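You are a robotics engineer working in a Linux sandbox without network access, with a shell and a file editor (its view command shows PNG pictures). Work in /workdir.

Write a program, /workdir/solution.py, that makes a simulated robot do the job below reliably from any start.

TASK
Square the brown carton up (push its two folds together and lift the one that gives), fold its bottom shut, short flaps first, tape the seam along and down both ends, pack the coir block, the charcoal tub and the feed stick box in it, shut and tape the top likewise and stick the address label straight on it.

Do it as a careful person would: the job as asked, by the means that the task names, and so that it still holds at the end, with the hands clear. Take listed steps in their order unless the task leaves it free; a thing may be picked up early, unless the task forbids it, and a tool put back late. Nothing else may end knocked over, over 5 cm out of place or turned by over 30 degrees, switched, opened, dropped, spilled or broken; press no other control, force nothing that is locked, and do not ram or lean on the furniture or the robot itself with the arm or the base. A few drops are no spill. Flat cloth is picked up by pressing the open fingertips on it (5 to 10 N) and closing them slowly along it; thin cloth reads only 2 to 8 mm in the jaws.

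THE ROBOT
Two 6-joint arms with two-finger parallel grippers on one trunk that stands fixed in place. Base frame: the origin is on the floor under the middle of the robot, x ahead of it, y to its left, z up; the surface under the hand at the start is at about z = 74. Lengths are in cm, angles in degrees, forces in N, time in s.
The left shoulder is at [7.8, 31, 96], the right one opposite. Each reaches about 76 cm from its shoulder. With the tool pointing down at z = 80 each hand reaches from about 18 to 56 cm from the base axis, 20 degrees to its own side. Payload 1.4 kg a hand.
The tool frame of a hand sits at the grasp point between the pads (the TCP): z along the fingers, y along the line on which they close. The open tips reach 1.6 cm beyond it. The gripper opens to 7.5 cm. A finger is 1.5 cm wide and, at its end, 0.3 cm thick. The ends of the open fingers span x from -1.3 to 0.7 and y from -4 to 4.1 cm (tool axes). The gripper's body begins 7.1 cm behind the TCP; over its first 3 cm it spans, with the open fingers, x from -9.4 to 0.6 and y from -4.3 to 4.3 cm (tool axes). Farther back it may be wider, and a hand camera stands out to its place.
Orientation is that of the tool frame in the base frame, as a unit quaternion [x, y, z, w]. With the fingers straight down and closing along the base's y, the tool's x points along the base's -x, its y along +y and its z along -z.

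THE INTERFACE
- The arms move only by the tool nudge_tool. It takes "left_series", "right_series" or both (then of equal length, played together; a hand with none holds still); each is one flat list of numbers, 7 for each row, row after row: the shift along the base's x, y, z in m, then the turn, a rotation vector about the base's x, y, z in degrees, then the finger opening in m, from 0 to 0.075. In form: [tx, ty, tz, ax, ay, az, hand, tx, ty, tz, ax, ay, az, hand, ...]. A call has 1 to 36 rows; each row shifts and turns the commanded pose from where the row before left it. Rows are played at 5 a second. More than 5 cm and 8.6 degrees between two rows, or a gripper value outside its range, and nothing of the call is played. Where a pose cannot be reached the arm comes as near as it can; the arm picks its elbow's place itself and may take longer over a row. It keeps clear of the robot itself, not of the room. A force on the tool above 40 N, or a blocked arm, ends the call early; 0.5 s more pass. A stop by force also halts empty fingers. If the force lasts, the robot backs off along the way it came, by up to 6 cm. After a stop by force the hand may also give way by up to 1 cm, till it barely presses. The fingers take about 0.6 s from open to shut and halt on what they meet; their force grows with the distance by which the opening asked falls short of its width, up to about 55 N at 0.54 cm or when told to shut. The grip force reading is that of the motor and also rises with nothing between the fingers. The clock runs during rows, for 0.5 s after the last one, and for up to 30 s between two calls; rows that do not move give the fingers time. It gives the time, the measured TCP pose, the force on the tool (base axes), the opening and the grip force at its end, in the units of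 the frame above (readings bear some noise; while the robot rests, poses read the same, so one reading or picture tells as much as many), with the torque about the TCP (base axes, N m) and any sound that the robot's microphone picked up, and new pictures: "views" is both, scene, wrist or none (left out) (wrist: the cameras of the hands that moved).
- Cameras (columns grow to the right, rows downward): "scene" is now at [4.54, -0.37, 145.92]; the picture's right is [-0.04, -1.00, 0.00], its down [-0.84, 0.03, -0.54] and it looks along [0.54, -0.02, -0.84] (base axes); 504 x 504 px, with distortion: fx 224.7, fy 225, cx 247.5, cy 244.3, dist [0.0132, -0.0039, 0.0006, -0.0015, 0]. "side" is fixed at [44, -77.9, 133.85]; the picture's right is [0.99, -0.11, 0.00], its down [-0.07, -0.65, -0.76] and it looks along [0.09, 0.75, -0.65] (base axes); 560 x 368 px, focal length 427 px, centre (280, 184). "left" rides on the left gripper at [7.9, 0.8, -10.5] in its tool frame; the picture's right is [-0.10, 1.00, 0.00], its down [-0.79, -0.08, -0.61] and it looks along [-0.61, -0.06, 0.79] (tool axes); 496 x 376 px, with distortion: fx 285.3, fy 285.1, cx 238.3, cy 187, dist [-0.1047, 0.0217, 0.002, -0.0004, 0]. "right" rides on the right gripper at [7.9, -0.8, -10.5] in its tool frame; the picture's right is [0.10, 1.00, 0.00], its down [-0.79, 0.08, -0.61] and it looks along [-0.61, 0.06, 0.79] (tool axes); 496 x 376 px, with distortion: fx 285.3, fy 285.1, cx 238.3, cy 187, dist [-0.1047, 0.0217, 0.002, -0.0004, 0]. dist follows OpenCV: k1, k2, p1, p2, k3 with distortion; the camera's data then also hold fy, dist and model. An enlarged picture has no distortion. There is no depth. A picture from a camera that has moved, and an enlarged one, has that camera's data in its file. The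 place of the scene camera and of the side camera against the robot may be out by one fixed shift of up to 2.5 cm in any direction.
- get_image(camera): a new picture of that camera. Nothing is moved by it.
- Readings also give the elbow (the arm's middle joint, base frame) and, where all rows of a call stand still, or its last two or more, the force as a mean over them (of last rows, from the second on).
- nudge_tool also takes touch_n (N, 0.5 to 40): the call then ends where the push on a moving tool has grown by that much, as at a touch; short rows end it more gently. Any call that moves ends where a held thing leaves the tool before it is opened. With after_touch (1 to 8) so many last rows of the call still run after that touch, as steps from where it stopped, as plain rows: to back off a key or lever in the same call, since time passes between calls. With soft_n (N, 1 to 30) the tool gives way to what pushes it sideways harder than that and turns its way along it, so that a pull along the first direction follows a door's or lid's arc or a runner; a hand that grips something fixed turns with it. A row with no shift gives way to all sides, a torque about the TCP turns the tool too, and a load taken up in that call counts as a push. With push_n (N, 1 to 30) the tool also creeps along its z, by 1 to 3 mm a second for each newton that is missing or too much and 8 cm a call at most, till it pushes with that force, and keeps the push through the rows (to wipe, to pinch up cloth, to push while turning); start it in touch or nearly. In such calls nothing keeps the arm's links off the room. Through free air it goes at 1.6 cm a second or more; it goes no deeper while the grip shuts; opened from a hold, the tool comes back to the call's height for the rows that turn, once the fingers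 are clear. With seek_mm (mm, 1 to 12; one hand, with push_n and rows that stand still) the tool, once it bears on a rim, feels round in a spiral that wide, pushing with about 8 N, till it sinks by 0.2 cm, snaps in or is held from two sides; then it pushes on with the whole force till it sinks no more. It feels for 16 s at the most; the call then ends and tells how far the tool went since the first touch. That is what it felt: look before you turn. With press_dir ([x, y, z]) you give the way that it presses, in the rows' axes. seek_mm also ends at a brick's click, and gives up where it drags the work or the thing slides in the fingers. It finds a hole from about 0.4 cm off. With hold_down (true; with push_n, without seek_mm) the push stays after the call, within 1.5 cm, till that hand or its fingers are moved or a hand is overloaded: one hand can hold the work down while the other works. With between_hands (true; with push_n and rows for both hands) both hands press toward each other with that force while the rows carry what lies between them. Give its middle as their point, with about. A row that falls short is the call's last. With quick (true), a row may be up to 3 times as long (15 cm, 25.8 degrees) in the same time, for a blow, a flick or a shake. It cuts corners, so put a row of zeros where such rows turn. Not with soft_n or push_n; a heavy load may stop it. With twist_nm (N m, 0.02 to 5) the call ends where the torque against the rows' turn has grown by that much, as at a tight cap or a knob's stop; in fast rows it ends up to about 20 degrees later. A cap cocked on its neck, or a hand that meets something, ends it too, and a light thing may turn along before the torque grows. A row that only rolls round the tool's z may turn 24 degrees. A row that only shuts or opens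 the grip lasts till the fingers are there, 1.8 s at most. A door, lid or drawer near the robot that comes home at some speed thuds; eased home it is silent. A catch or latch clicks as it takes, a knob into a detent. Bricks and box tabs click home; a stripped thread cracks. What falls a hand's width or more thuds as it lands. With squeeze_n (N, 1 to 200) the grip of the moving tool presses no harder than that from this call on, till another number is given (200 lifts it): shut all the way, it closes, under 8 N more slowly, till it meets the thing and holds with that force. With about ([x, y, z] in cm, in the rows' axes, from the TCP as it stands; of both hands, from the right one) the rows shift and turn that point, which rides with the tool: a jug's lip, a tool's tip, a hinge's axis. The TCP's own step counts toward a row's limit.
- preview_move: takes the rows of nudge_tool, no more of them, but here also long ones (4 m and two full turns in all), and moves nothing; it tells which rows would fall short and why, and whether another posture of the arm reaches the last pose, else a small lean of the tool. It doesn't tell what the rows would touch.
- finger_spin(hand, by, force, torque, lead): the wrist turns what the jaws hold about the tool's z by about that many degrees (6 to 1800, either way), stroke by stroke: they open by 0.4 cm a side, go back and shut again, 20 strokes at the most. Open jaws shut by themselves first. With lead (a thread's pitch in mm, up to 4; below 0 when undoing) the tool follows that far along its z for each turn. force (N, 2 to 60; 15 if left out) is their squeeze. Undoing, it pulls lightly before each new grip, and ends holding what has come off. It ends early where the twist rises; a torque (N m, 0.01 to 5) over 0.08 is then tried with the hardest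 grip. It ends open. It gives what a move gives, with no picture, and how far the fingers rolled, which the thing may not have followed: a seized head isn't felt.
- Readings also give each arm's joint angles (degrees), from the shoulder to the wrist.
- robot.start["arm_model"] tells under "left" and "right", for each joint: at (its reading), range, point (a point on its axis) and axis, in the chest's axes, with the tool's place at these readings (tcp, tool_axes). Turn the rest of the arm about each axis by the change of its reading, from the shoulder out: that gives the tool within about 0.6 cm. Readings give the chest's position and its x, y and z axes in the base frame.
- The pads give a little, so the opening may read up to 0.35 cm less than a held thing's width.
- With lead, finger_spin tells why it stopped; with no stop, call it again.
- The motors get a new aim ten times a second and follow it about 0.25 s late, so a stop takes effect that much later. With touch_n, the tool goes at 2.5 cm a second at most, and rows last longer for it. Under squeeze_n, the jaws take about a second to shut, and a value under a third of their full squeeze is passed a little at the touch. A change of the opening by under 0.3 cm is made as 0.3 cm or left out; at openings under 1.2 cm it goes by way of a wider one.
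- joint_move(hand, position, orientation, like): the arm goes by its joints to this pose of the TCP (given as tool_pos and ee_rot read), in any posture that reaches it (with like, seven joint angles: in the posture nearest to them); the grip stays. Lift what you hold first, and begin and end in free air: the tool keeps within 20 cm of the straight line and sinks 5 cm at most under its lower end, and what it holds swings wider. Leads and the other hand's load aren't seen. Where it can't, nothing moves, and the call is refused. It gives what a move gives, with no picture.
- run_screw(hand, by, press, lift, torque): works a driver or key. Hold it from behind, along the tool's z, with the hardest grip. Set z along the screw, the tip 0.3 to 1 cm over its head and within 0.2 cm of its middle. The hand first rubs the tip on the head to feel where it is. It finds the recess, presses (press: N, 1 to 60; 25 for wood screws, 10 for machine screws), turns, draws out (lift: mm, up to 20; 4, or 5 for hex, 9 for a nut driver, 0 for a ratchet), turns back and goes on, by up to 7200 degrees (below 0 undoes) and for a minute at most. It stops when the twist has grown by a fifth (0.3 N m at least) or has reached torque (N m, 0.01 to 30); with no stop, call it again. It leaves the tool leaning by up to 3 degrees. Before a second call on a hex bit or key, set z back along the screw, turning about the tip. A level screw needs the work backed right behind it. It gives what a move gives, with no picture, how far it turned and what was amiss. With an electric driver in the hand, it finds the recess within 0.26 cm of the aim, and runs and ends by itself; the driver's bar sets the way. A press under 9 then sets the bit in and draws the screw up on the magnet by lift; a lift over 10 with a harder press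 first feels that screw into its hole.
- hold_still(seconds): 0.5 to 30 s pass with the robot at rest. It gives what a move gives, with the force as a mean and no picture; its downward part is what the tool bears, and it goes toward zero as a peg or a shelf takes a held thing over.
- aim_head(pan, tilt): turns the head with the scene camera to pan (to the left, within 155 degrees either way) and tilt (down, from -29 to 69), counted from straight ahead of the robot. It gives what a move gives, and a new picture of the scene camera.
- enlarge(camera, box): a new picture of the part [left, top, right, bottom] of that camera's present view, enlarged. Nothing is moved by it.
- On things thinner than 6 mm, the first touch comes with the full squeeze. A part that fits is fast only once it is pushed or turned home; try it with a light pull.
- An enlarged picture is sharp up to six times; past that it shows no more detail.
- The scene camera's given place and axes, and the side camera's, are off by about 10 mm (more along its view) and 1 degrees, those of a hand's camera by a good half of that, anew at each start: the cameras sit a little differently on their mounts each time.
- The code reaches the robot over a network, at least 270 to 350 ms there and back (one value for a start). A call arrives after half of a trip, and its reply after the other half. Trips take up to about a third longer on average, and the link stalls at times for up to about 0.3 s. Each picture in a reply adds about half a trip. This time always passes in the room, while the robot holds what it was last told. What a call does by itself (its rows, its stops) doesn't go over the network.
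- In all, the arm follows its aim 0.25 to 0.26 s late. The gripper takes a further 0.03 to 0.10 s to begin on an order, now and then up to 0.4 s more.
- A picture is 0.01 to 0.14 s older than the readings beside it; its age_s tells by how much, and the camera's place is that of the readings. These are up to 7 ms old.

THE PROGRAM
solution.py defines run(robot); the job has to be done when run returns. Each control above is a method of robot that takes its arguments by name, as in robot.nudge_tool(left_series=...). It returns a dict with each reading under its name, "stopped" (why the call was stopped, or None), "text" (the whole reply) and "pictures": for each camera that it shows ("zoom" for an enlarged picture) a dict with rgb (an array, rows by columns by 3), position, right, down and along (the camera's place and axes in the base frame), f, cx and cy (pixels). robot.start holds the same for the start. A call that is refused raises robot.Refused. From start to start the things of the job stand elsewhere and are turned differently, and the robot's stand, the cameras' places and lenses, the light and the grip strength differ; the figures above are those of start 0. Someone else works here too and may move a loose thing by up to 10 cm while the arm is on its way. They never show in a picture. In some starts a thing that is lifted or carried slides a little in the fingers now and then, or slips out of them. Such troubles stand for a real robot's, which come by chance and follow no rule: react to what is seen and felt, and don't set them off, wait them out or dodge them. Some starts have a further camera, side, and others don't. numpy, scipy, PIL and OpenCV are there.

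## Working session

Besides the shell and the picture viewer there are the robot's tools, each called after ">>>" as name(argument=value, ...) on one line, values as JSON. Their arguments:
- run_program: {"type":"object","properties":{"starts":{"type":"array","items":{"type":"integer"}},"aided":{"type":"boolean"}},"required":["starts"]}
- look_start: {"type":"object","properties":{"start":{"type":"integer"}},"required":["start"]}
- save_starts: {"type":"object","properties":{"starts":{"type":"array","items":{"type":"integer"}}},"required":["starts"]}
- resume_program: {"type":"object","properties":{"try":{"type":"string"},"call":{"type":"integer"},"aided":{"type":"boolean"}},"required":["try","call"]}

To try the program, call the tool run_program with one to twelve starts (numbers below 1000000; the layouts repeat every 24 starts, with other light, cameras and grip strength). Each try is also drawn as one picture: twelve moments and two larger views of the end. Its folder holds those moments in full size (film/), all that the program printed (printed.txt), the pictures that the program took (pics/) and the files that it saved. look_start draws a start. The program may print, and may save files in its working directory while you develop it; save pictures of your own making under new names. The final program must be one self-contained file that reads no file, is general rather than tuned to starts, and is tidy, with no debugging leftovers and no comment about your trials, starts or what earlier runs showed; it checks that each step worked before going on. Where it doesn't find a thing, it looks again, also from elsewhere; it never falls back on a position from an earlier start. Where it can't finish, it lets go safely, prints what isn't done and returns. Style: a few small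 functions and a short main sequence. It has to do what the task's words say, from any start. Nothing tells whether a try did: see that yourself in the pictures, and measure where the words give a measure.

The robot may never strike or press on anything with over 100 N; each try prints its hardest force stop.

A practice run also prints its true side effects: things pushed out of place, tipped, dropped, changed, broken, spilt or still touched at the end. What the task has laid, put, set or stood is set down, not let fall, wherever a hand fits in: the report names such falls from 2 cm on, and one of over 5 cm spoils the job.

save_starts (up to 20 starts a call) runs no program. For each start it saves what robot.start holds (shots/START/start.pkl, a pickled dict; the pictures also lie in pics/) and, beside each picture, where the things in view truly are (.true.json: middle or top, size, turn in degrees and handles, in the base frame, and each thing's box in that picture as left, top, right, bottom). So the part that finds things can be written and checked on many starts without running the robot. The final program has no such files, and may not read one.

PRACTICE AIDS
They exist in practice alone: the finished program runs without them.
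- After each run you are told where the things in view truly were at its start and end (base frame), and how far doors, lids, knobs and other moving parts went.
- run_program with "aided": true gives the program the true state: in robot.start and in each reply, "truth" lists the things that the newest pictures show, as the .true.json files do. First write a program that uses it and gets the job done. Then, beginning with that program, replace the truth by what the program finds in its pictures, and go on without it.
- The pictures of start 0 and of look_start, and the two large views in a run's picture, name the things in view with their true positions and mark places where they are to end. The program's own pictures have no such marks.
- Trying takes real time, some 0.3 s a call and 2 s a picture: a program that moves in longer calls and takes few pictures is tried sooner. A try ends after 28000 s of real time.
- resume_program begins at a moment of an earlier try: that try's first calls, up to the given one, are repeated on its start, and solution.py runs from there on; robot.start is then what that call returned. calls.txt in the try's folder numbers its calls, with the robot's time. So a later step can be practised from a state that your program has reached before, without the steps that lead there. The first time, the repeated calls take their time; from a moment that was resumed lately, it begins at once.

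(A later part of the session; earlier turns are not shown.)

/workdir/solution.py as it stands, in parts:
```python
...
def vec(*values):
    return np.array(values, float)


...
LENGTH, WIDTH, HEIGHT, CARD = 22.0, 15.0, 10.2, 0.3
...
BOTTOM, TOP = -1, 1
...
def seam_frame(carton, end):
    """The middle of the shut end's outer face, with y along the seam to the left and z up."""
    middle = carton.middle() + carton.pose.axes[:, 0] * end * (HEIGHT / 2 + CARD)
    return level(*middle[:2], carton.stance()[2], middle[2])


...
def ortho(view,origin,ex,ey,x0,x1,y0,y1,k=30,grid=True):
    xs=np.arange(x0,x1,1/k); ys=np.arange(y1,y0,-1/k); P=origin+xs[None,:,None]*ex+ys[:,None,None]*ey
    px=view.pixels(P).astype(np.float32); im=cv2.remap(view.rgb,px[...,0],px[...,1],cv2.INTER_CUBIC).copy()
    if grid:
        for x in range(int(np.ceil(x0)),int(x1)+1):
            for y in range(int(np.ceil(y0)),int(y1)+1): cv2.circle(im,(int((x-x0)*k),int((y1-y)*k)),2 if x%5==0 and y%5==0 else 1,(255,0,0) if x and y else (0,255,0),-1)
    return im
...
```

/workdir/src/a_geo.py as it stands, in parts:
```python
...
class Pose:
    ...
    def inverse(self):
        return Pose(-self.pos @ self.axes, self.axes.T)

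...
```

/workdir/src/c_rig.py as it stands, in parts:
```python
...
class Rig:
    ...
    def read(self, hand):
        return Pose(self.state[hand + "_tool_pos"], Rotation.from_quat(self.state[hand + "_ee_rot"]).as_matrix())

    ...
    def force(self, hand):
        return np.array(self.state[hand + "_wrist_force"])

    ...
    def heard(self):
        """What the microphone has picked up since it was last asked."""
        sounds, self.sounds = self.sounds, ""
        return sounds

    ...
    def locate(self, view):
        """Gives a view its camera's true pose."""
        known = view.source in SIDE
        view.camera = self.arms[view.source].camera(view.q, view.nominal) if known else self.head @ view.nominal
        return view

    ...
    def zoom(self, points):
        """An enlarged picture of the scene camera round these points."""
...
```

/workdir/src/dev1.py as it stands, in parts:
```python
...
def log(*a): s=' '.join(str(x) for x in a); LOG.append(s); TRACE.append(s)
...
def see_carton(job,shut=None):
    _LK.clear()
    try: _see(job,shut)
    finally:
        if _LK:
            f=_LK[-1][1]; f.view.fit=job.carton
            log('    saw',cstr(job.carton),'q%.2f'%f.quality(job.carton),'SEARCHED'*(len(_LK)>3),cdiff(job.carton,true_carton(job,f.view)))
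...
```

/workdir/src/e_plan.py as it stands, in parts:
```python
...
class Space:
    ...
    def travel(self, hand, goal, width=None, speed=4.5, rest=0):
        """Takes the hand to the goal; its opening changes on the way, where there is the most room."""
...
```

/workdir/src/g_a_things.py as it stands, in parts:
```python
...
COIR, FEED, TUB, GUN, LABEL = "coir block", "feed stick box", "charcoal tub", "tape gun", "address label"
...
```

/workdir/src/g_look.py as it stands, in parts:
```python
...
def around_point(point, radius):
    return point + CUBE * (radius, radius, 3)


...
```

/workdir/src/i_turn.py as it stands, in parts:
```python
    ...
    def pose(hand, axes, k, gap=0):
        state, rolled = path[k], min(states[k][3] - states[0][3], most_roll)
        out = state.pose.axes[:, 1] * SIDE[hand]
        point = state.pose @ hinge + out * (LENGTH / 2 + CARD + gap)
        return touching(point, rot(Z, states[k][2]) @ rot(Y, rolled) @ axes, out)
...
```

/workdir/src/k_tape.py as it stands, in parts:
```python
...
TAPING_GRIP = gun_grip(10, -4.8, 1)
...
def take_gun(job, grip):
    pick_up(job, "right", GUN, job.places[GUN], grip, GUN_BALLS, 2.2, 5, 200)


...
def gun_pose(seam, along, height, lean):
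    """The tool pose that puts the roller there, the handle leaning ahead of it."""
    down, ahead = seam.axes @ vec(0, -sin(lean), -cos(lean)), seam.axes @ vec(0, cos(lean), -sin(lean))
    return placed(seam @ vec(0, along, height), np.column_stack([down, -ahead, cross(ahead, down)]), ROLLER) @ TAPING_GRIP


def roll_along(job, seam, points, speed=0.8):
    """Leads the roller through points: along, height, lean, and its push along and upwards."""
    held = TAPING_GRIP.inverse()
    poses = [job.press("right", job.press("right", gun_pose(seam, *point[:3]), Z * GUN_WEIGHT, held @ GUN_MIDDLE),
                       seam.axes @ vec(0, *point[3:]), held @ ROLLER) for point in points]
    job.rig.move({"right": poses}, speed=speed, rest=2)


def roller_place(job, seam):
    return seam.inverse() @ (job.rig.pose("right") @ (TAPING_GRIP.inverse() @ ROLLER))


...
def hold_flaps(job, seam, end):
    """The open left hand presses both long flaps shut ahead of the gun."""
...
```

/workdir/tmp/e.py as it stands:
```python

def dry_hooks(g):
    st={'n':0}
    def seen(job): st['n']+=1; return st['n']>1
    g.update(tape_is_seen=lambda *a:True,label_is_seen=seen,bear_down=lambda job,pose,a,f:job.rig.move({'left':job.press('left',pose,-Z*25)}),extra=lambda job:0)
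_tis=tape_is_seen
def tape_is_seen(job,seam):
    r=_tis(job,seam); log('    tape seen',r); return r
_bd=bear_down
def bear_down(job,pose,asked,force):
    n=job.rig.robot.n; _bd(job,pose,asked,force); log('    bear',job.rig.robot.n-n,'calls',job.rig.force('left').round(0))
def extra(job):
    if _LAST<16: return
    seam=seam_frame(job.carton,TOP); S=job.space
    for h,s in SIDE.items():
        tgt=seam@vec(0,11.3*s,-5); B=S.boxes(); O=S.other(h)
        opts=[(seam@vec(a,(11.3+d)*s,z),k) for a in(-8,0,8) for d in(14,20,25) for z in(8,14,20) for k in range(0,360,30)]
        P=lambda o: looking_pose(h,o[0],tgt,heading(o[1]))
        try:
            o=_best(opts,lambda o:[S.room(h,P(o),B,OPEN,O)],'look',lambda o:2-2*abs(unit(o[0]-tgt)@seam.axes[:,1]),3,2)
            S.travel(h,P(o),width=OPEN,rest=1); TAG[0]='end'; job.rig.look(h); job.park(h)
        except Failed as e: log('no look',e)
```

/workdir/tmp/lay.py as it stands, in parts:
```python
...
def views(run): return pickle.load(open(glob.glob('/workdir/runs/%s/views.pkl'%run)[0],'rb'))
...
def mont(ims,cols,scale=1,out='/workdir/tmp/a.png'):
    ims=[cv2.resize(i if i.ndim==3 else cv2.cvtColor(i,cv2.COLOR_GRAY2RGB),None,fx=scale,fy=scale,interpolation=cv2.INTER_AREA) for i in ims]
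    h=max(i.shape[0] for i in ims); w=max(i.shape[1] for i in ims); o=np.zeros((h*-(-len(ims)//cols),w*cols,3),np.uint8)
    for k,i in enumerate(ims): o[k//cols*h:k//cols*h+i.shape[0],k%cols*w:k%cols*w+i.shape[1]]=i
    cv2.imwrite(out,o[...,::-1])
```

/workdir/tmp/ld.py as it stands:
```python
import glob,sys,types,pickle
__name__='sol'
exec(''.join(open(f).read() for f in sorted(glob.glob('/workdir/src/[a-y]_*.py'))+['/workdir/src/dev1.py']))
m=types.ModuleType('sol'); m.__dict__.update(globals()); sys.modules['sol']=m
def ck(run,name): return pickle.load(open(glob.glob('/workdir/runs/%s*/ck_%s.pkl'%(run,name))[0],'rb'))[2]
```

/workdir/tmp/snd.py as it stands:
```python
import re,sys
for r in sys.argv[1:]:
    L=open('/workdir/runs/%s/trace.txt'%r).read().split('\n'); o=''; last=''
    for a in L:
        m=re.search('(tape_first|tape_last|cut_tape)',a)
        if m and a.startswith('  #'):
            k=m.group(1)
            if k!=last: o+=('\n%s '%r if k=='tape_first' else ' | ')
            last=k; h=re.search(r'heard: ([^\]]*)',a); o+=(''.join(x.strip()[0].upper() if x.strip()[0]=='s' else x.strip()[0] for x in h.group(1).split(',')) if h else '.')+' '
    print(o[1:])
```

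```bash
cd /workdir && grep -n "tape_first_end\|tape_last_end\|cut_tape" runs/078_start10/trace.txt | head -24 | cut -c1-230; python tmp/snd.py 074_start8 074_start9 074_start10 074_start11 074_start12 074_start13 074_start14 074_start15 076_start11 | cut -c1-200
```

```text
219:  #458 t1516 tape_first_end:1894 roll. R tip[ 55.3 -45.3  94.3] lag[ 1.1 -2.1 -0.7] F[ 3. -6. -6.] w2.19 [heard: rip]
221:  #459 t1518 tape_first_end:1896 roll. R tip[ 55.3 -45.3  97.2] lag[ 1.  -1.8 -0.9] F[ 3. -4. -5.] w2.19 [heard: snap, rip]
223:  #460 t1519 tape_first_end:1899 roll. R tip[ 55.3 -45.3  97.9] lag[ 1.  -1.8 -0.9] F[ 3. -4. -6.] w2.19
225:  #461 t1520 tape_first_end:1899 roll. R tip[ 55.3 -45.3  98.6] lag[ 1.  -1.8 -0.9] F[ 1. -2. -6.] w2.19 [heard: rip]
227:  #462 t1522 tape_first_end:1899 roll. R tip[ 55.3 -45.3  99.3] lag[ 1.  -1.8 -0.9] F[ 2. -3. -5.] w2.19
229:  #463 t1523 tape_first_end:1899 roll. R tip[ 55.3 -45.2 100.1] lag[ 0.9 -1.7 -0.8] F[ 3. -3. -2.] w2.19 [heard: rip]
231:  #464 t1525 tape_first_end:1899 roll. R tip[ 54.4 -44.  100.5] lag[ 0.1 -0.5 -1.1] F[-2.  1. -7.] w2.19
233:  #465 t1527 tape_first_end:1902 roll. R tip[ 54.4 -44.1 100.7] lag[-0.6  0.5 -0.7] F[ 2. -2.  0.] w2.19
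235:  #466 t1533 tape_first_end:1903 roll. R tip[ 45.6 -27.4 103.8] lag[ 0.5 -0.   1.1] F[ 1. -2.  6.] w2.19 [heard: rip, rip, rip, rip]
247:  #471 t1554 tape_last_end:1910 roll. R tip[ 35.3  -7.5 101. ] lag[-0.1 -0.3 -0.5] F[-0. -1.  2.] w2.19 [heard: rip, rip, rip, rip]
249:  #472 t1555 tape_last_end:1913 roll. R tip[ 35.  -7. 101.] lag[-0.  -0.3 -0.6] F[ 2.  0. -1.] w2.19 [heard: rip]
251:  #473 t1557 tape_last_end:1913 roll. R tip[ 34.7  -6.3 101.1] lag[-0.  -0.3 -0.5] F[ 1. -1. -2.] w2.19
253:  #474 t1558 tape_last_end:1913 roll. R tip[ 34.1  -5.2 100.7] lag[-0.3  0.1 -1. ] F[ 0. -1. -2.] w2.19
255:  #475 t1561 tape_last_end:1916 roll. R tip[34.1 -4.7 94.7] lag[-0.6  2.  -0.6] F[-5.  4. -2.] w2.19 [heard: rip, rip, snap, rip, snap]
257:  #476 t1564 cut_tape:1924 roll. R tip[35.5 -7.1 96.6] lag[-0.8  2.2 -0.7] F[-4.  8. -4.] w2.19
259:  #477 t1566 cut_tape:1924 roll. R tip[36.9 -9.5 98.3] lag[-1.   2.4 -0.7] F[-3.  9. -2.] w2.19
261:  #478 t1568 cut_tape:1924 roll. R tip[ 38.4 -12.2  99.5] lag[-1.3  2.6 -0.7] F[-4.  6. -3.] w2.19
263:  #479 t1572 cut_tape:1927 roll. R tip[ 36.5  -9.8 107. ] lag[-0.5 -0.3 -2.1] F[ 1. -0. -6.] w2.19
314:  #511 t1662 tape_first_end:1894 roll. R tip[ 55.4 -45.3  94.3] lag[ 1.1 -2.  -0.7] F[ 3. -6. -4.] w2.19 [heard: rip]
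316:  #512 t1664 tape_first_end:1896 roll. R tip[ 55.3 -45.3  97.3] lag[ 0.9 -1.8 -0.8] F[ 1. -3. -6.] w2.19 [heard: snap, rip]
318:  #513 t1665 tape_first_end:1899 roll. R tip[ 55.3 -45.2  97.9] lag[ 0.9 -1.7 -0.9] F[ 1. -4. -6.] w2.19
320:  #514 t1666 tape_first_end:1899 roll. R tip[ 55.4 -45.2  98.7] lag[ 1.  -1.7 -0.9] F[ 2. -2. -5.] w2.19 [heard: rip]
322:  #515 t1668 tape_first_end:1899 roll. R tip[ 55.5 -45.2  99.3] lag[ 1.  -1.7 -0.9] F[ 1. -2. -6.] w2.19
324:  #516 t1669 tape_first_end:1899 roll. R tip[ 55.5 -45.2 100. ] lag[ 1.1 -1.7 -0.9] F[ 1. -3. -5.] w2.19

074_start9 r . . r . rrr  | rrrr . r . . rr  | S . 
074_start9 r . . r r rrr  | rrrr . r . . r  | S . 
074_start10 r . . . r . rrrr  | rrrr . . . . . rr  | S . 
074_start11 r . . . r . rrr  | rrrr . r . . .  | S . 
074_start12 r r . . r rrrr  | rrrr r . . . r  | S . 
074_start12 rSrSr r . . r . rrrr  | rrrr r . . r  | S . 
074_start13 r . . . . Srrr  | rrrrr . . r . . r  | S . 
074_start13 r . . . . rrr  | rrrr . r . . . r  | S . 
074_start14 r . . . r . rrr  | rrrr . r . . . .  | S . 
074_start14 r . . . r Srr  | rrrrr . r . . rr  | S . 
074_start15 r . . . r rrrr  | rrrr . r . . r  | S . 
074_start15 rSr . . . r . rr  | rrrr . r . . rr  | S . 
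076_start11 . r . r . r . . rrr  | rrr . r . . rr  | S . 
```

```bash
cd /workdir && cat tmp/lay.py tmp/tv.py; ls runs/074_start9; python - <<'E'
exec(open('tmp/lay.py').read())
for r in ['074_start9','076_start11']:
    V=views(r)
    print(r,[(v.call,v.tag,v.source) for v in V if v.tag.split()[0] in('6','13','14','15')])
E
```

```text
exec(open('/workdir/tmp/ld.py').read())
import json
def truth(s):
    t={}
    for f in glob.glob(f'/workdir/shots/{s}/pics/*.true.json'):
        d=json.load(open(f)); d=d if isinstance(d,list) else d.get('things',d)
        for x in d: t[x['name']]=x
    return t
def start(s): return pickle.load(open(f'/workdir/shots/{s}/start.pkl','rb'))
def views(run): return pickle.load(open(glob.glob('/workdir/runs/%s/views.pkl'%run)[0],'rb'))
def dset(s): return views('07[01]_start%d'%s)
def tagged(V,tag): return [v for v in V if v.tag==tag]
def mont(ims,cols,scale=1,out='/workdir/tmp/a.png'):
    ims=[cv2.resize(i if i.ndim==3 else cv2.cvtColor(i,cv2.COLOR_GRAY2RGB),None,fx=scale,fy=scale,interpolation=cv2.INTER_AREA) for i in ims]
    h=max(i.shape[0] for i in ims); w=max(i.shape[1] for i in ims); o=np.zeros((h*-(-len(ims)//cols),w*cols,3),np.uint8)
    for k,i in enumerate(ims): o[k//cols*h:k//cols*h+i.shape[0],k%cols*w:k%cols*w+i.shape[1]]=i
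    cv2.imwrite(out,o[...,::-1])
exec(open('/workdir/tmp/lay.py').read())
ims=[]
for r in sys.argv[1:]:
    V=views(r)
    for st in('6','13'):
        W=[v for v in V if v.tag.startswith(st+' carton_lik')]
        if W:
            v=W[-1]; c=v.prior; p=v.pixels(c.middle()+Z*3); k=int(15*v.focal[0]/norm(c.middle()-v.camera.pos))
            im=cv2.resize(cv2.getRectSubPix(v.rgb,(2*k,2*k),tuple(p)),(320,320),interpolation=cv2.INTER_CUBIC); cv2.putText(im,r[9:]+' '+st,(3,20),0,.7,(0,255,0),2); ims.append(im)
mont(ims,4,1)
calls.txt
ck_0.pkl
ck_1.pkl
ck_10.pkl
ck_11.pkl
ck_12.pkl
ck_13.pkl
ck_14.pkl
ck_15.pkl
ck_2.pkl
ck_3.pkl
ck_4.pkl
ck_5.pkl
ck_6.pkl
ck_7.pkl
ck_8.pkl
ck_9.pkl
film
film.png
log.txt
pics
printed.txt
solution.py
trace.txt
views.pkl
074_start9 [(227, '6 views_of:1056 zoom.', 'scene'), (229, '6 confirm:1116 look.', 'right'), (231, '6 confirm:1116 look.', 'right'), (236, '6 carton_likenesses:1287 zoom.', 'scene'), (239, '6 carton_likenesses:1287 zoom.', 'scene'), (266, '6 views_of:1056 zoom.', 'scene'), (267, '6 carton_likenesses:1287 zoom.', 'scene'), (268, '6 carton_likenesses:1287 zoom.', 'scene'), (456, '13 views_of:1056 zoom.', 'scene'), (458, '13 confirm:1116 look.', 'right'), (460, '13 confirm:1116 look.', 'right'), (465, '13 carton_likenesses:1287 zoom.', 'scene'), (468, '13 carton_likenesses:1287 zoom.', 'scene'), (496, '13 views_of:1056 zoom.', 'scene'), (497, '13 carton_likenesses:1287 zoom.', 'scene'), (498, '13 carton_likenesses:1287 zoom.', 'scene'), (500, '14 views_of:1056 zoom.', 'scene'), (502, '14 confirm:1116 look.', 'right'), (509, '14 carton_likenesses:1287 zoom.', 'scene'), (510, '14 carton_likenesses:1287 zoom.', 'scene'), (511, '14 views_of:1056 zoom.', 'scene'), (513, '14 confirm:1116 look.', 'right'), (515, '14 confirm:1116 look.',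 'right'), (523, '14 views_of:1056 zoom.', 'scene'), (524, '15 views_of:1056 zoom.', 'scene'), (526, '15 confirm:1116 look.', 'left')]
076_start11 [(225, '6 views_of:1062 zoom.', 'scene'), (227, '6 confirm:1122 look.', 'right'), (229, '6 confirm:1122 look.', 'right'), (234, '6 carton_likenesses:1293 zoom.', 'scene'), (238, '6 carton_likenesses:1293 zoom.', 'scene'), (270, '6 views_of:1062 zoom.', 'scene'), (271, '6 carton_likenesses:1293 zoom.', 'scene'), (272, '6 carton_likenesses:1293 zoom.', 'scene'), (273, '6 tape_is_seen:1978 zoom.', 'scene')]
```

```bash
cd /workdir && python - <<'E'
exec(open('tmp/lay.py').read())
ims=[]
for r in ['074_start9','074_start12','074_start13','074_start14','074_start15','078_start10']:
    V=views(r)
    v=[v for v in V if v.tag.startswith('13 carton_lik')][-1 if r[2]=='4' else 3]
    c=getattr(v,'true',None) 
    if c is None or c.err>1: c=getattr(v,'fit',v.prior)
    s=seam_frame(c,TOP)
    im=ortho(v,s@vec(0,LENGTH/2+CARD,0),-s.axes[:,0],Z,-8,8,-11.5,1.5,k=22)
    cv2.putText(im,r,(3,15),0,.5,(0,255,0),1); ims.append(im)
mont(ims,3)
E
grep -n "roll_along(job, seam, \[(along, -1.5\|(-14, -5" runs/074_start9/solution.py
```

```text
1882:    roll_along(job, seam, [(-14, -5.5, -25, 0, 0), (-12.5, -5.5, -25, 5, 0), (-12.5, -2.5, -25, 5, 0)])
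1901:            roll_along(job, seam, [(along, -1.5, 45, -1, 0), (along, -2, 45, -4.5, 0), (along, -5.3, 45, -4.5, 0)])
```

View /workdir/tmp/a.png

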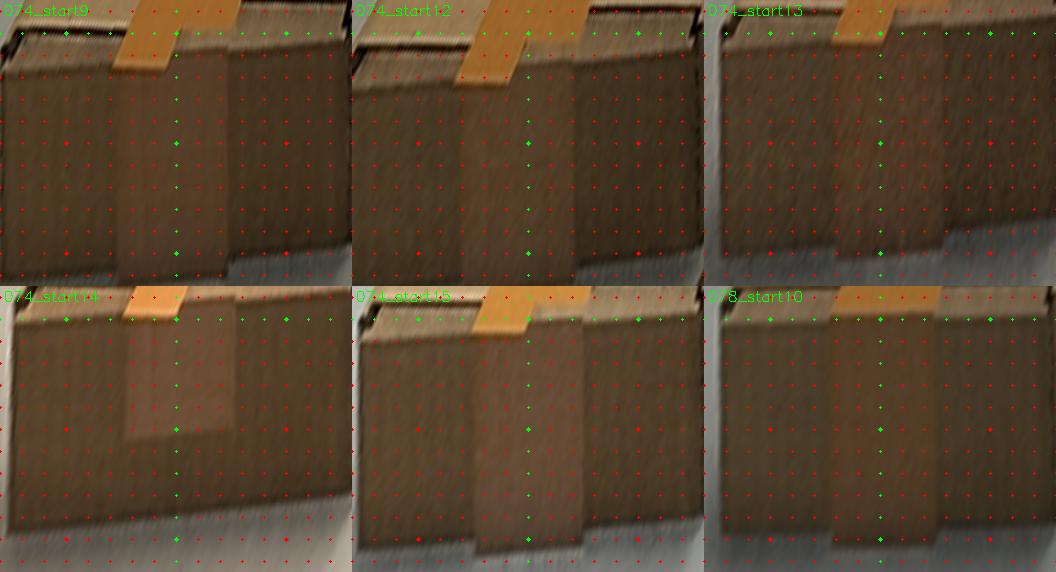

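```bash
cd /workdir && grep  "tape_first_end" runs/078_start10/trace.txt | cut -c1-230 | sed 's/tape_first_end://; s/roll. R //; s/w2\...//' | awk '{print}' | grep -v ":1894" | awk '/1902/{print p2; print p1; print; getline; print; print ""} {p2=p1;p1=$0}'; for r in 074_start13 074_start14 076_start11; do echo $r; grep "tape_first_end" runs/$r/trace.txt | cut -c1-230 | sed 's/tape_first_end://; s/roll. R //; s/w2\...//' ; done
```

```text
  #463 t1523 1899 tip[ 55.3 -45.2 100.1] lag[ 0.9 -1.7 -0.8] F[ 3. -3. -2.]  [heard: rip]
  #464 t1525 1899 tip[ 54.4 -44.  100.5] lag[ 0.1 -0.5 -1.1] F[-2.  1. -7.] 
  #465 t1527 1902 tip[ 54.4 -44.1 100.7] lag[-0.6  0.5 -0.7] F[ 2. -2.  0.] 
  #466 t1533 1903 tip[ 45.6 -27.4 103.8] lag[ 0.5 -0.   1.1] F[ 1. -2.  6.]  [heard: rip, rip, rip, rip]

  #516 t1669 1899 tip[ 55.5 -45.2 100. ] lag[ 1.1 -1.7 -0.9] F[ 1. -3. -5.] 
  #517 t1671 1899 tip[ 54.7 -44.1 100.5] lag[ 0.2 -0.6 -1.1] F[ 0. -1. -5.] 
  #518 t1673 1902 tip[ 54.5 -44.1 100.7] lag[-0.5  0.5 -0.7] F[-0.  0. -1.]  [heard: rip]
  #519 t1679 1903 tip[ 45.6 -27.5 103.8] lag[0.4 0.  1.2] F[ 2. -1.  7.]  [heard: snap, rip, rip]

  #568 t1821 1899 tip[ 55.4 -45.9 100. ] lag[ 1.  -1.9 -1. ] F[ 2. -4. -6.] 
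  #569 t1822 1899 tip[ 54.5 -44.7 100.5] lag[ 0.1 -0.7 -1.1] F[ 1. -0. -5.] 
  #570 t1824 1902 tip[ 54.4 -44.8 100.8] lag[-0.6  0.3 -0.7] F[ 2. -3.  1.] 
  #571 t1831 1903 tip[ 45.9 -28.1 103.9] lag[ 0.6 -0.3  1.3] F[ 2. -2.  6.]  [heard: snap, rip, rip]

  #620 t1972 1899 tip[ 55.4 -46.   99.8] lag[ 0.9 -1.9 -1.1] F[ 2. -3. -5.] 
  #621 t1974 1899 tip[ 54.7 -44.9 100.4] lag[ 0.3 -0.8 -1.3] F[ 1. -0. -5.] 
  #622 t1976 1902 tip[ 54.6 -45.  100.7] lag[-0.5  0.3 -0.8] F[ 0.  0. -2.]  [heard: rip]
  #623 t1982 1903 tip[ 46.  -28.2 103.7] lag[ 0.5 -0.3  1.1] F[ 2. -2.  7.]  [heard: rip, rip, rip, rip]

  #672 t2124 1899 tip[ 55.6 -46.5 100. ] lag[ 1.1 -1.8 -1. ] F[ 2. -4. -4.] 
  #673 t2125 1899 tip[ 54.8 -45.3 100.5] lag[ 0.3 -0.5 -1.1] F[ 4. -4. -4.]  [heard: rip]
  #674 t2127 1902 tip[ 54.8 -45.6 100.7] lag[-0.4  0.3 -0.8] F[-1.  1. -0.] 
  #675 t2134 1903 tip[ 46.3 -28.6 103.9] lag[ 0.7 -0.1  1.2] F[ 2. -2.  6.]  [heard: rip, rip, rip, rip]

  #724 t2272 1899 tip[ 56.4 -46.9 100.1] lag[ 1.1 -1.8 -0.9] F[ 3. -4. -4.]  [heard: rip]
  #725 t2274 1899 tip[ 55.5 -45.8 100.5] lag[ 0.2 -0.6 -1.2] F[ 0.  0. -6.] 
  #726 t2276 1902 tip[ 55.5 -46.  100.8] lag[-0.3  0.3 -0.6] F[ 1. -2. -0.] 
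  #727 t2282 1903 tip[ 46.6 -29.3 103.7] lag[ 0.4 -0.1  1. ] F[ 2. -1.  4.]  [heard: rip, snap, rip]

074_start13
  #249 t816 1882 tip[ 54.5 -40.2 105. ] lag[ 1.2 -1.7 -0.5] F[ 2. -4. -6.]  [heard: rip]
  #250 t817 1885 tip[ 54.5 -40.3 105.7] lag[ 0.9 -1.4 -0.6] F[ 1. -2. -6.] 
  #251 t819 1885 tip[ 54.5 -40.3 106.4] lag[ 0.9 -1.4 -0.7] F[ 3. -3. -5.] 
  #252 t820 1885 tip[ 54.5 -40.3 107.1] lag[ 0.9 -1.4 -0.7] F[ 2. -4. -5.] 
  #253 t822 1885 tip[ 53.7 -39.2 107.8] lag[ 0.2 -0.3 -0.7] F[ 0. -0. -4.] 
  #254 t828 1888 tip[ 45.  -22.7 111.9] lag[1.  0.1 2.9] F[ 2. -2.  9.]  [heard: snap, rip, rip, rip]
  #467 t1557 1882 tip[ 53.9 -41.6  97.6] lag[ 1.3 -1.8 -0.4] F[ 3. -3. -6.]  [heard: rip]
  #468 t1559 1885 tip[ 53.9 -41.7  98.5] lag[ 1.1 -1.4 -0.3] F[ 2. -3. -6.] 
  #469 t1560 1885 tip[ 53.9 -41.6  99.2] lag[ 1.  -1.4 -0.3] F[ 2. -3. -5.] 
  #470 t1562 1885 tip[ 53.9 -41.6  99.9] lag[ 1.1 -1.4 -0.3] F[ 2. -3. -4.] 
  #471 t1563 1885 tip[ 53.1 -40.7 100.4] lag[ 0.2 -0.5 -0.5] F[ 1. -1. -4.] 
  #472 t1570 1888 tip[ 43.8 -24.3 103.9] lag[ 0.8 -0.1  2.2] F[ 0. -1.  4.]  [heard: rip, rip, rip]
074_start14
  #288 t909 1882 tip[ 55.7 -40.8 105.2] lag[ 1.1 -1.7 -0.4] F[ 2. -3. -6.]  [heard: rip]
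  #289 t911 1885 tip[ 55.8 -40.9 105.8] lag[ 0.9 -1.4 -0.6] F[ 2. -2. -5.] 
  #290 t912 1885 tip[ 55.8 -41.  106.4] lag[ 0.9 -1.4 -0.6] F[ 2. -2. -6.] 
  #291 t914 1885 tip[ 55.8 -41.  107.2] lag[ 0.9 -1.4 -0.6] F[ 2. -3. -6.] 
  #292 t915 1885 tip[ 55.8 -40.9 107.9] lag[ 0.9 -1.3 -0.6] F[ 2. -4. -3.]  [heard: rip]
  #293 t916 1885 tip[ 54.9 -39.9 108.4] lag[ 0.1 -0.3 -0.8] F[ 2. -2. -4.] 
  #294 t923 1888 tip[ 46.  -23.3 111.8] lag[0.6 0.1 2.1] F[ 2. -2.  7.]  [heard: rip, rip, rip]
  #559 t1817 1882 tip[ 54.6 -41.2  97.9] lag[ 0.9 -1.6 -0.1] F[ 3. -3. -5.]  [heard: rip]
  #560 t1819 1885 tip[ 54.7 -41.4  98.5] lag[ 0.7 -1.3 -0.3] F[ 2. -2. -6.] 
  #561 t1820 1885 tip[ 54.6 -41.4  99.3] lag[ 0.6 -1.3 -0.2] F[ 2. -2. -6.] 
  #562 t1822 1885 tip[ 54.6 -41.3 100. ] lag[ 0.6 -1.3 -0.2] F[ 1. -2. -6.] 
  #563 t1823 1885 tip[ 54.  -40.5 100.6] lag[-0.  -0.5 -0.3] F[ 1. -2. -4.]  [heard: rip]
  #564 t1830 1888 tip[ 45.5 -23.6 104.1] lag[0.7 0.1 2.6] F[ 2. -2.  7.]  [heard: snap, rip, rip]
076_start11
  #239 t810 1889 tip[ 51.8 -45.1 102. ] lag[ 1.  -1.9 -0.4] F[ 3. -6. -4.] 
  #240 t812 1891 tip[ 51.8 -45.  104.8] lag[ 0.9 -1.8 -0.8] F[ 2. -3. -6.]  [heard: rip]
  #241 t813 1894 tip[ 51.7 -45.1 105.4] lag[ 0.9 -1.8 -0.9] F[ 2. -4. -6.] 
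  #242 t815 1894 tip[ 51.8 -45.1 106.2] lag[ 0.9 -1.8 -0.8] F[ 1. -4. -5.]  [heard: rip]
  #243 t816 1894 tip[ 51.8 -45.  106.9] lag[ 1.  -1.8 -0.8] F[ 2. -4. -5.] 
  #244 t818 1894 tip[ 51.6 -44.8 107.8] lag[ 0.8 -1.6 -0.6] F[ 1. -3. -4.]  [heard: rip]
  #245 t819 1894 tip[ 51.1 -43.7 108.1] lag[ 0.2 -0.5 -1. ] F[ 2. -2. -4.] 
  #246 t821 1897 tip[ 51.1 -43.9 108.3] lag[-0.2  0.5 -0.6] F[ 1. -2.  0.] 
  #247 t828 1898 tip[ 44.6 -26.5 111.5] lag[ 0.8 -0.   1.9] F[ 1. -1.  6.]  [heard: rip, rip, rip]
```

```bash
cd /workdir && cp tmp/e.py tmp/e0.py && cat >> tmp/e.py <<'E'
def tape_seam(job,end):
    locate(job, GUN); take_gun(job, TAPING_GRIP)
    seam = seam_frame(job.carton, end)
    job.space.travel("right", gun_pose(seam, -16, -5, -22))
    held = hold_flaps(job, seam, end); see_carton(job, shut=end); seam0=seam_frame(job.carton,end)
    def go(seam,pts,speed=.8,tag=''):
        roll_along(job,seam,pts,speed); s=job.rig.heard().replace('heard:','').replace('rip','r').replace('snap','S')
        a=(job.rig.pose('right')@TAPING_GRIP.inverse()).axes[:,0]@seam.axes
        log('   ',tag,np.array(pts[-1]).round(1),'roller',roller_place(job,seam).round(1),'lean %.0f'%np.degrees(np.arctan2(-a[1],-a[2])),'F',(job.rig.force('right')@seam.axes).round(0),s)
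    for var in 'ssBBssBB':
        seam=seam0; log('variant',var)
        roll_along(job, seam, [(-14, -4.7, -25, 0, 0), (-12.5, -4.7, -25, 5, 0)], 0.5)
        log('    start',job.rig.heard())
        go(seam, [(roller_place(job, seam)[1], -2.5, -25, 4.2, 0)])
        wall = roller_place(job, seam)[1]
        for height in np.arange(-1.8, 4, 0.7):
            roll_along(job, seam, [(wall, height, -25, 4.2, 0)])
            if roller_place(job, seam)[1] > wall + 1: break
        log('    pop',round(wall,1),round(height,1),roller_place(job,seam).round(1),job.rig.heard())
        seam += Z * (height - 0.5)
        go(seam, [(wall + 1, 1.2, -25, 1, -7)])
        if var=='s':
            for k in range(1,5): go(seam,[(wall+1+k/2,1.2,-25+2.5*k,1,-7-.75*k)])
            for k in range(1,6): go(seam,[(wall+3+(-5-wall-3)*k/5,1.2,-15+3*k,1,-10)])
        else:
            go(seam,[(wall+1.5,1.2,-12,1,-7)]); go(seam,[(wall+2,1.2,0,1,-7)])
            for k in range(1,6): go(seam,[(wall+2+(-5-wall-2)*k/5,1.2,0,1,-10)])
        go(seam,[(-1,1.2,0,1,-10)])
        job.rig.zoom(around_point(seam.pos,15))
        roll_along(job,seam,[(-1,5,0,0,0),(-16,6,-22,0,0),(-17,-4.7,-22,0,0)],2); job.rig.heard()
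    raise KeyError
E
./m 13-13 078_start10 +once; sed -n '/def pressing/,/^$/p' src/*.py; grep -n "STIFF" src/*.py | head -3
```

```text
resume 078_start10 call 443
    def pressing(self, pose, force, at=TIP):
        """The pose to aim at so that the soft joints hold the tool at `pose`, its point `at` pushing with force."""
        q = self.joints(pose)[0]
        levers = np.array([self.pose_at(q + step) @ at - self.pose_at(q) @ at for step in 0.01 * np.eye(6)])
        return self.pose_at(q + np.degrees(np.degrees(levers @ force) / STIFFNESS))

src/a_geo.py:122:STIFFNESS = vec(160, 260, 170, 16, 16, 10.5)  # N m per radian
src/a_geo.py:200:        return self.pose_at(q + np.degrees(np.degrees(levers @ force) / STIFFNESS))
```

>>> resume_program(try="078_start10", call=443)

```text
start 10: the program ran to its end; ended at 1816 s after 171 calls; force stops 0; side effects: swap carton back top is still touched; swap carton front top is still touched; swap gun is still touched; picture: runs/079_start10/film.png
truly, at the start (base frame, cm): brown carton middle [38.1, -12.9, 74.2], turned -97.0 degrees; coir block middle [34.0, 3.0, 75.8], turned -2.0 degrees; brown carton inside top [33.7, -12.4, 81.8], turned -97.0 degrees; charcoal tub middle [32.6, 13.4, 76.8], turned -83.0 degrees; feed stick box middle [46.1, 5.8, 75.5], turned -90.0 degrees; address label middle [55.9, 6.2, 81.5], turned -116.0 degrees; brown carton left bottom flap middle [30.1, -8.4, 74.8], turned to 0.0 degrees (shut 90.0, open 0.0); brown carton front bottom flap middle [29.3, -11.8, 74.2], turned to 0.0 degrees (shut 90.0, open 0.0); brown carton left wall middle [38.5, -9.5, 74.8], turned to 2.0 degrees (shut 90.0, open 0.0); brown carton back bottom flap middle [27.4, -26.7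, 75.1], turned to 0.0 degrees (shut 90.0, open 0.0); brown carton back wall middle [36.2, -27.8, 75.1], turned to 178.0 degrees (shut 90.0, open 0.0); brown carton left top flap middle [46.9, -10.5, 74.8], turned to 0.0 degrees (shut 90.0, open 0.0); brown carton front top flap middle [46.9, -14.1, 74.2], turned to 0.0 degrees (shut 90.0, open 0.0); brown carton back top flap middle [45.0, -28.9, 75.1], turned to 0.0 degrees (shut 90.0, open 0.0); label feeder middle [58.2, 5.0, 77.7], turned -116.0 degrees; green tape gun middle [45.7, -46.8, 76.9], turned 6.0 degrees
truly, at the end (base frame, cm): brown carton middle [48.9, -21.8, 79.2], turned -63.0 degrees; charcoal tub middle [32.5, 12.1, 76.8], turned -86.0 degrees; feed stick box middle [43.5, -31.8, 76.2], turned 117.0 degrees; address label middle [55.9, 6.2, 81.5], turned -116.0 degrees; brown carton left top flap middle [39.0, -18.9, 83.9], turned to 90.2 degrees (shut 90.0, open 0.0); brown carton left wall middle [37.1, -15.6, 79.2], turned to 87.5 degrees (shut 90.0, open 0.0); green tape gun middle [53.0, -49.5, 91.8], turned 110.0 degrees; brown carton front top flap middle [45.5, -23.5, 84.3], turned to 90.3 degrees (shut 90.0, open 0.0); brown carton back top flap middle [38.9, -27.6, 84.3], turned to 90.3 degrees (shut 90.0, open 0.0); brown carton back wall middle [35.5, -29.3, 79.2], turned to 92.5 degrees (shut 90.0, open 0.0); brown carton right top flap middle [45.4, -32.2, 83.9], turned to 90.0 degrees (shut 90.0, open 0.0); brown carton right bottom flap middle [45.4, -32.2, 74.5], turned to 89.7 degrees (shut 90.0, open 0.0); brown carton right wall middle [47.3, -35.5, 79.2], turned to 87.5 degrees (shut 90.0, open 0.0); yellow cloth middle [74.8, -55.2, 76.5], its own corners [[81.6, -48.7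, 74.1], [76.1, -57.2, 74.1], [66.6, -68.4, 74.1], [70.9, -45.9, 74.4]], 25% lying open; label feeder middle [58.2, 5.0, 77.7], turned -116.0 degrees; potted snake plant middle [95.3, -61.5, 102.9], turned 90.0 degrees
truly, parts that move: brown carton left bottom flap turns from 90 (shut) to 0 (open) degrees: 0 at the start, 0 to 0 on the way, 0 at the end; brown carton front bottom flap turns from 90 (shut) to 0 (open) degrees: 0 at the start, 0 to 90.3 on the way, 90 at the end; brown carton left wall turns from 90 (shut) to 0 (open) degrees: 2 at the start, 2 to 87.5 on the way, 87.5 at the end; brown carton back bottom flap turns from 90 (shut) to 0 (open) degrees: 0 at the start, 0 to 90.3 on the way, 90 at the end; brown carton back wall turns from 90 (shut) to 0 (open) degrees: 178 at the start, 92.5 to 178 on the way, 92.5 at the end; brown carton left top flap turns from 90 (shut) to 0 (open) degrees: 0 at the start, 0 to 146.3 on the way, 90.2 at the end; brown carton front top flap turns from 90 (shut) to 0 (open) degrees: 0 at the start, -0.3 to 90.3 on the way, 90.3 at the end; brown carton back top flap turns from 90 (shut) to 0 (open) degrees: 0 at the start, -0.8 to 90.3 on the way, 90.3 at the end
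step 13 FAILED KeyError() troubles 0 real 650
```

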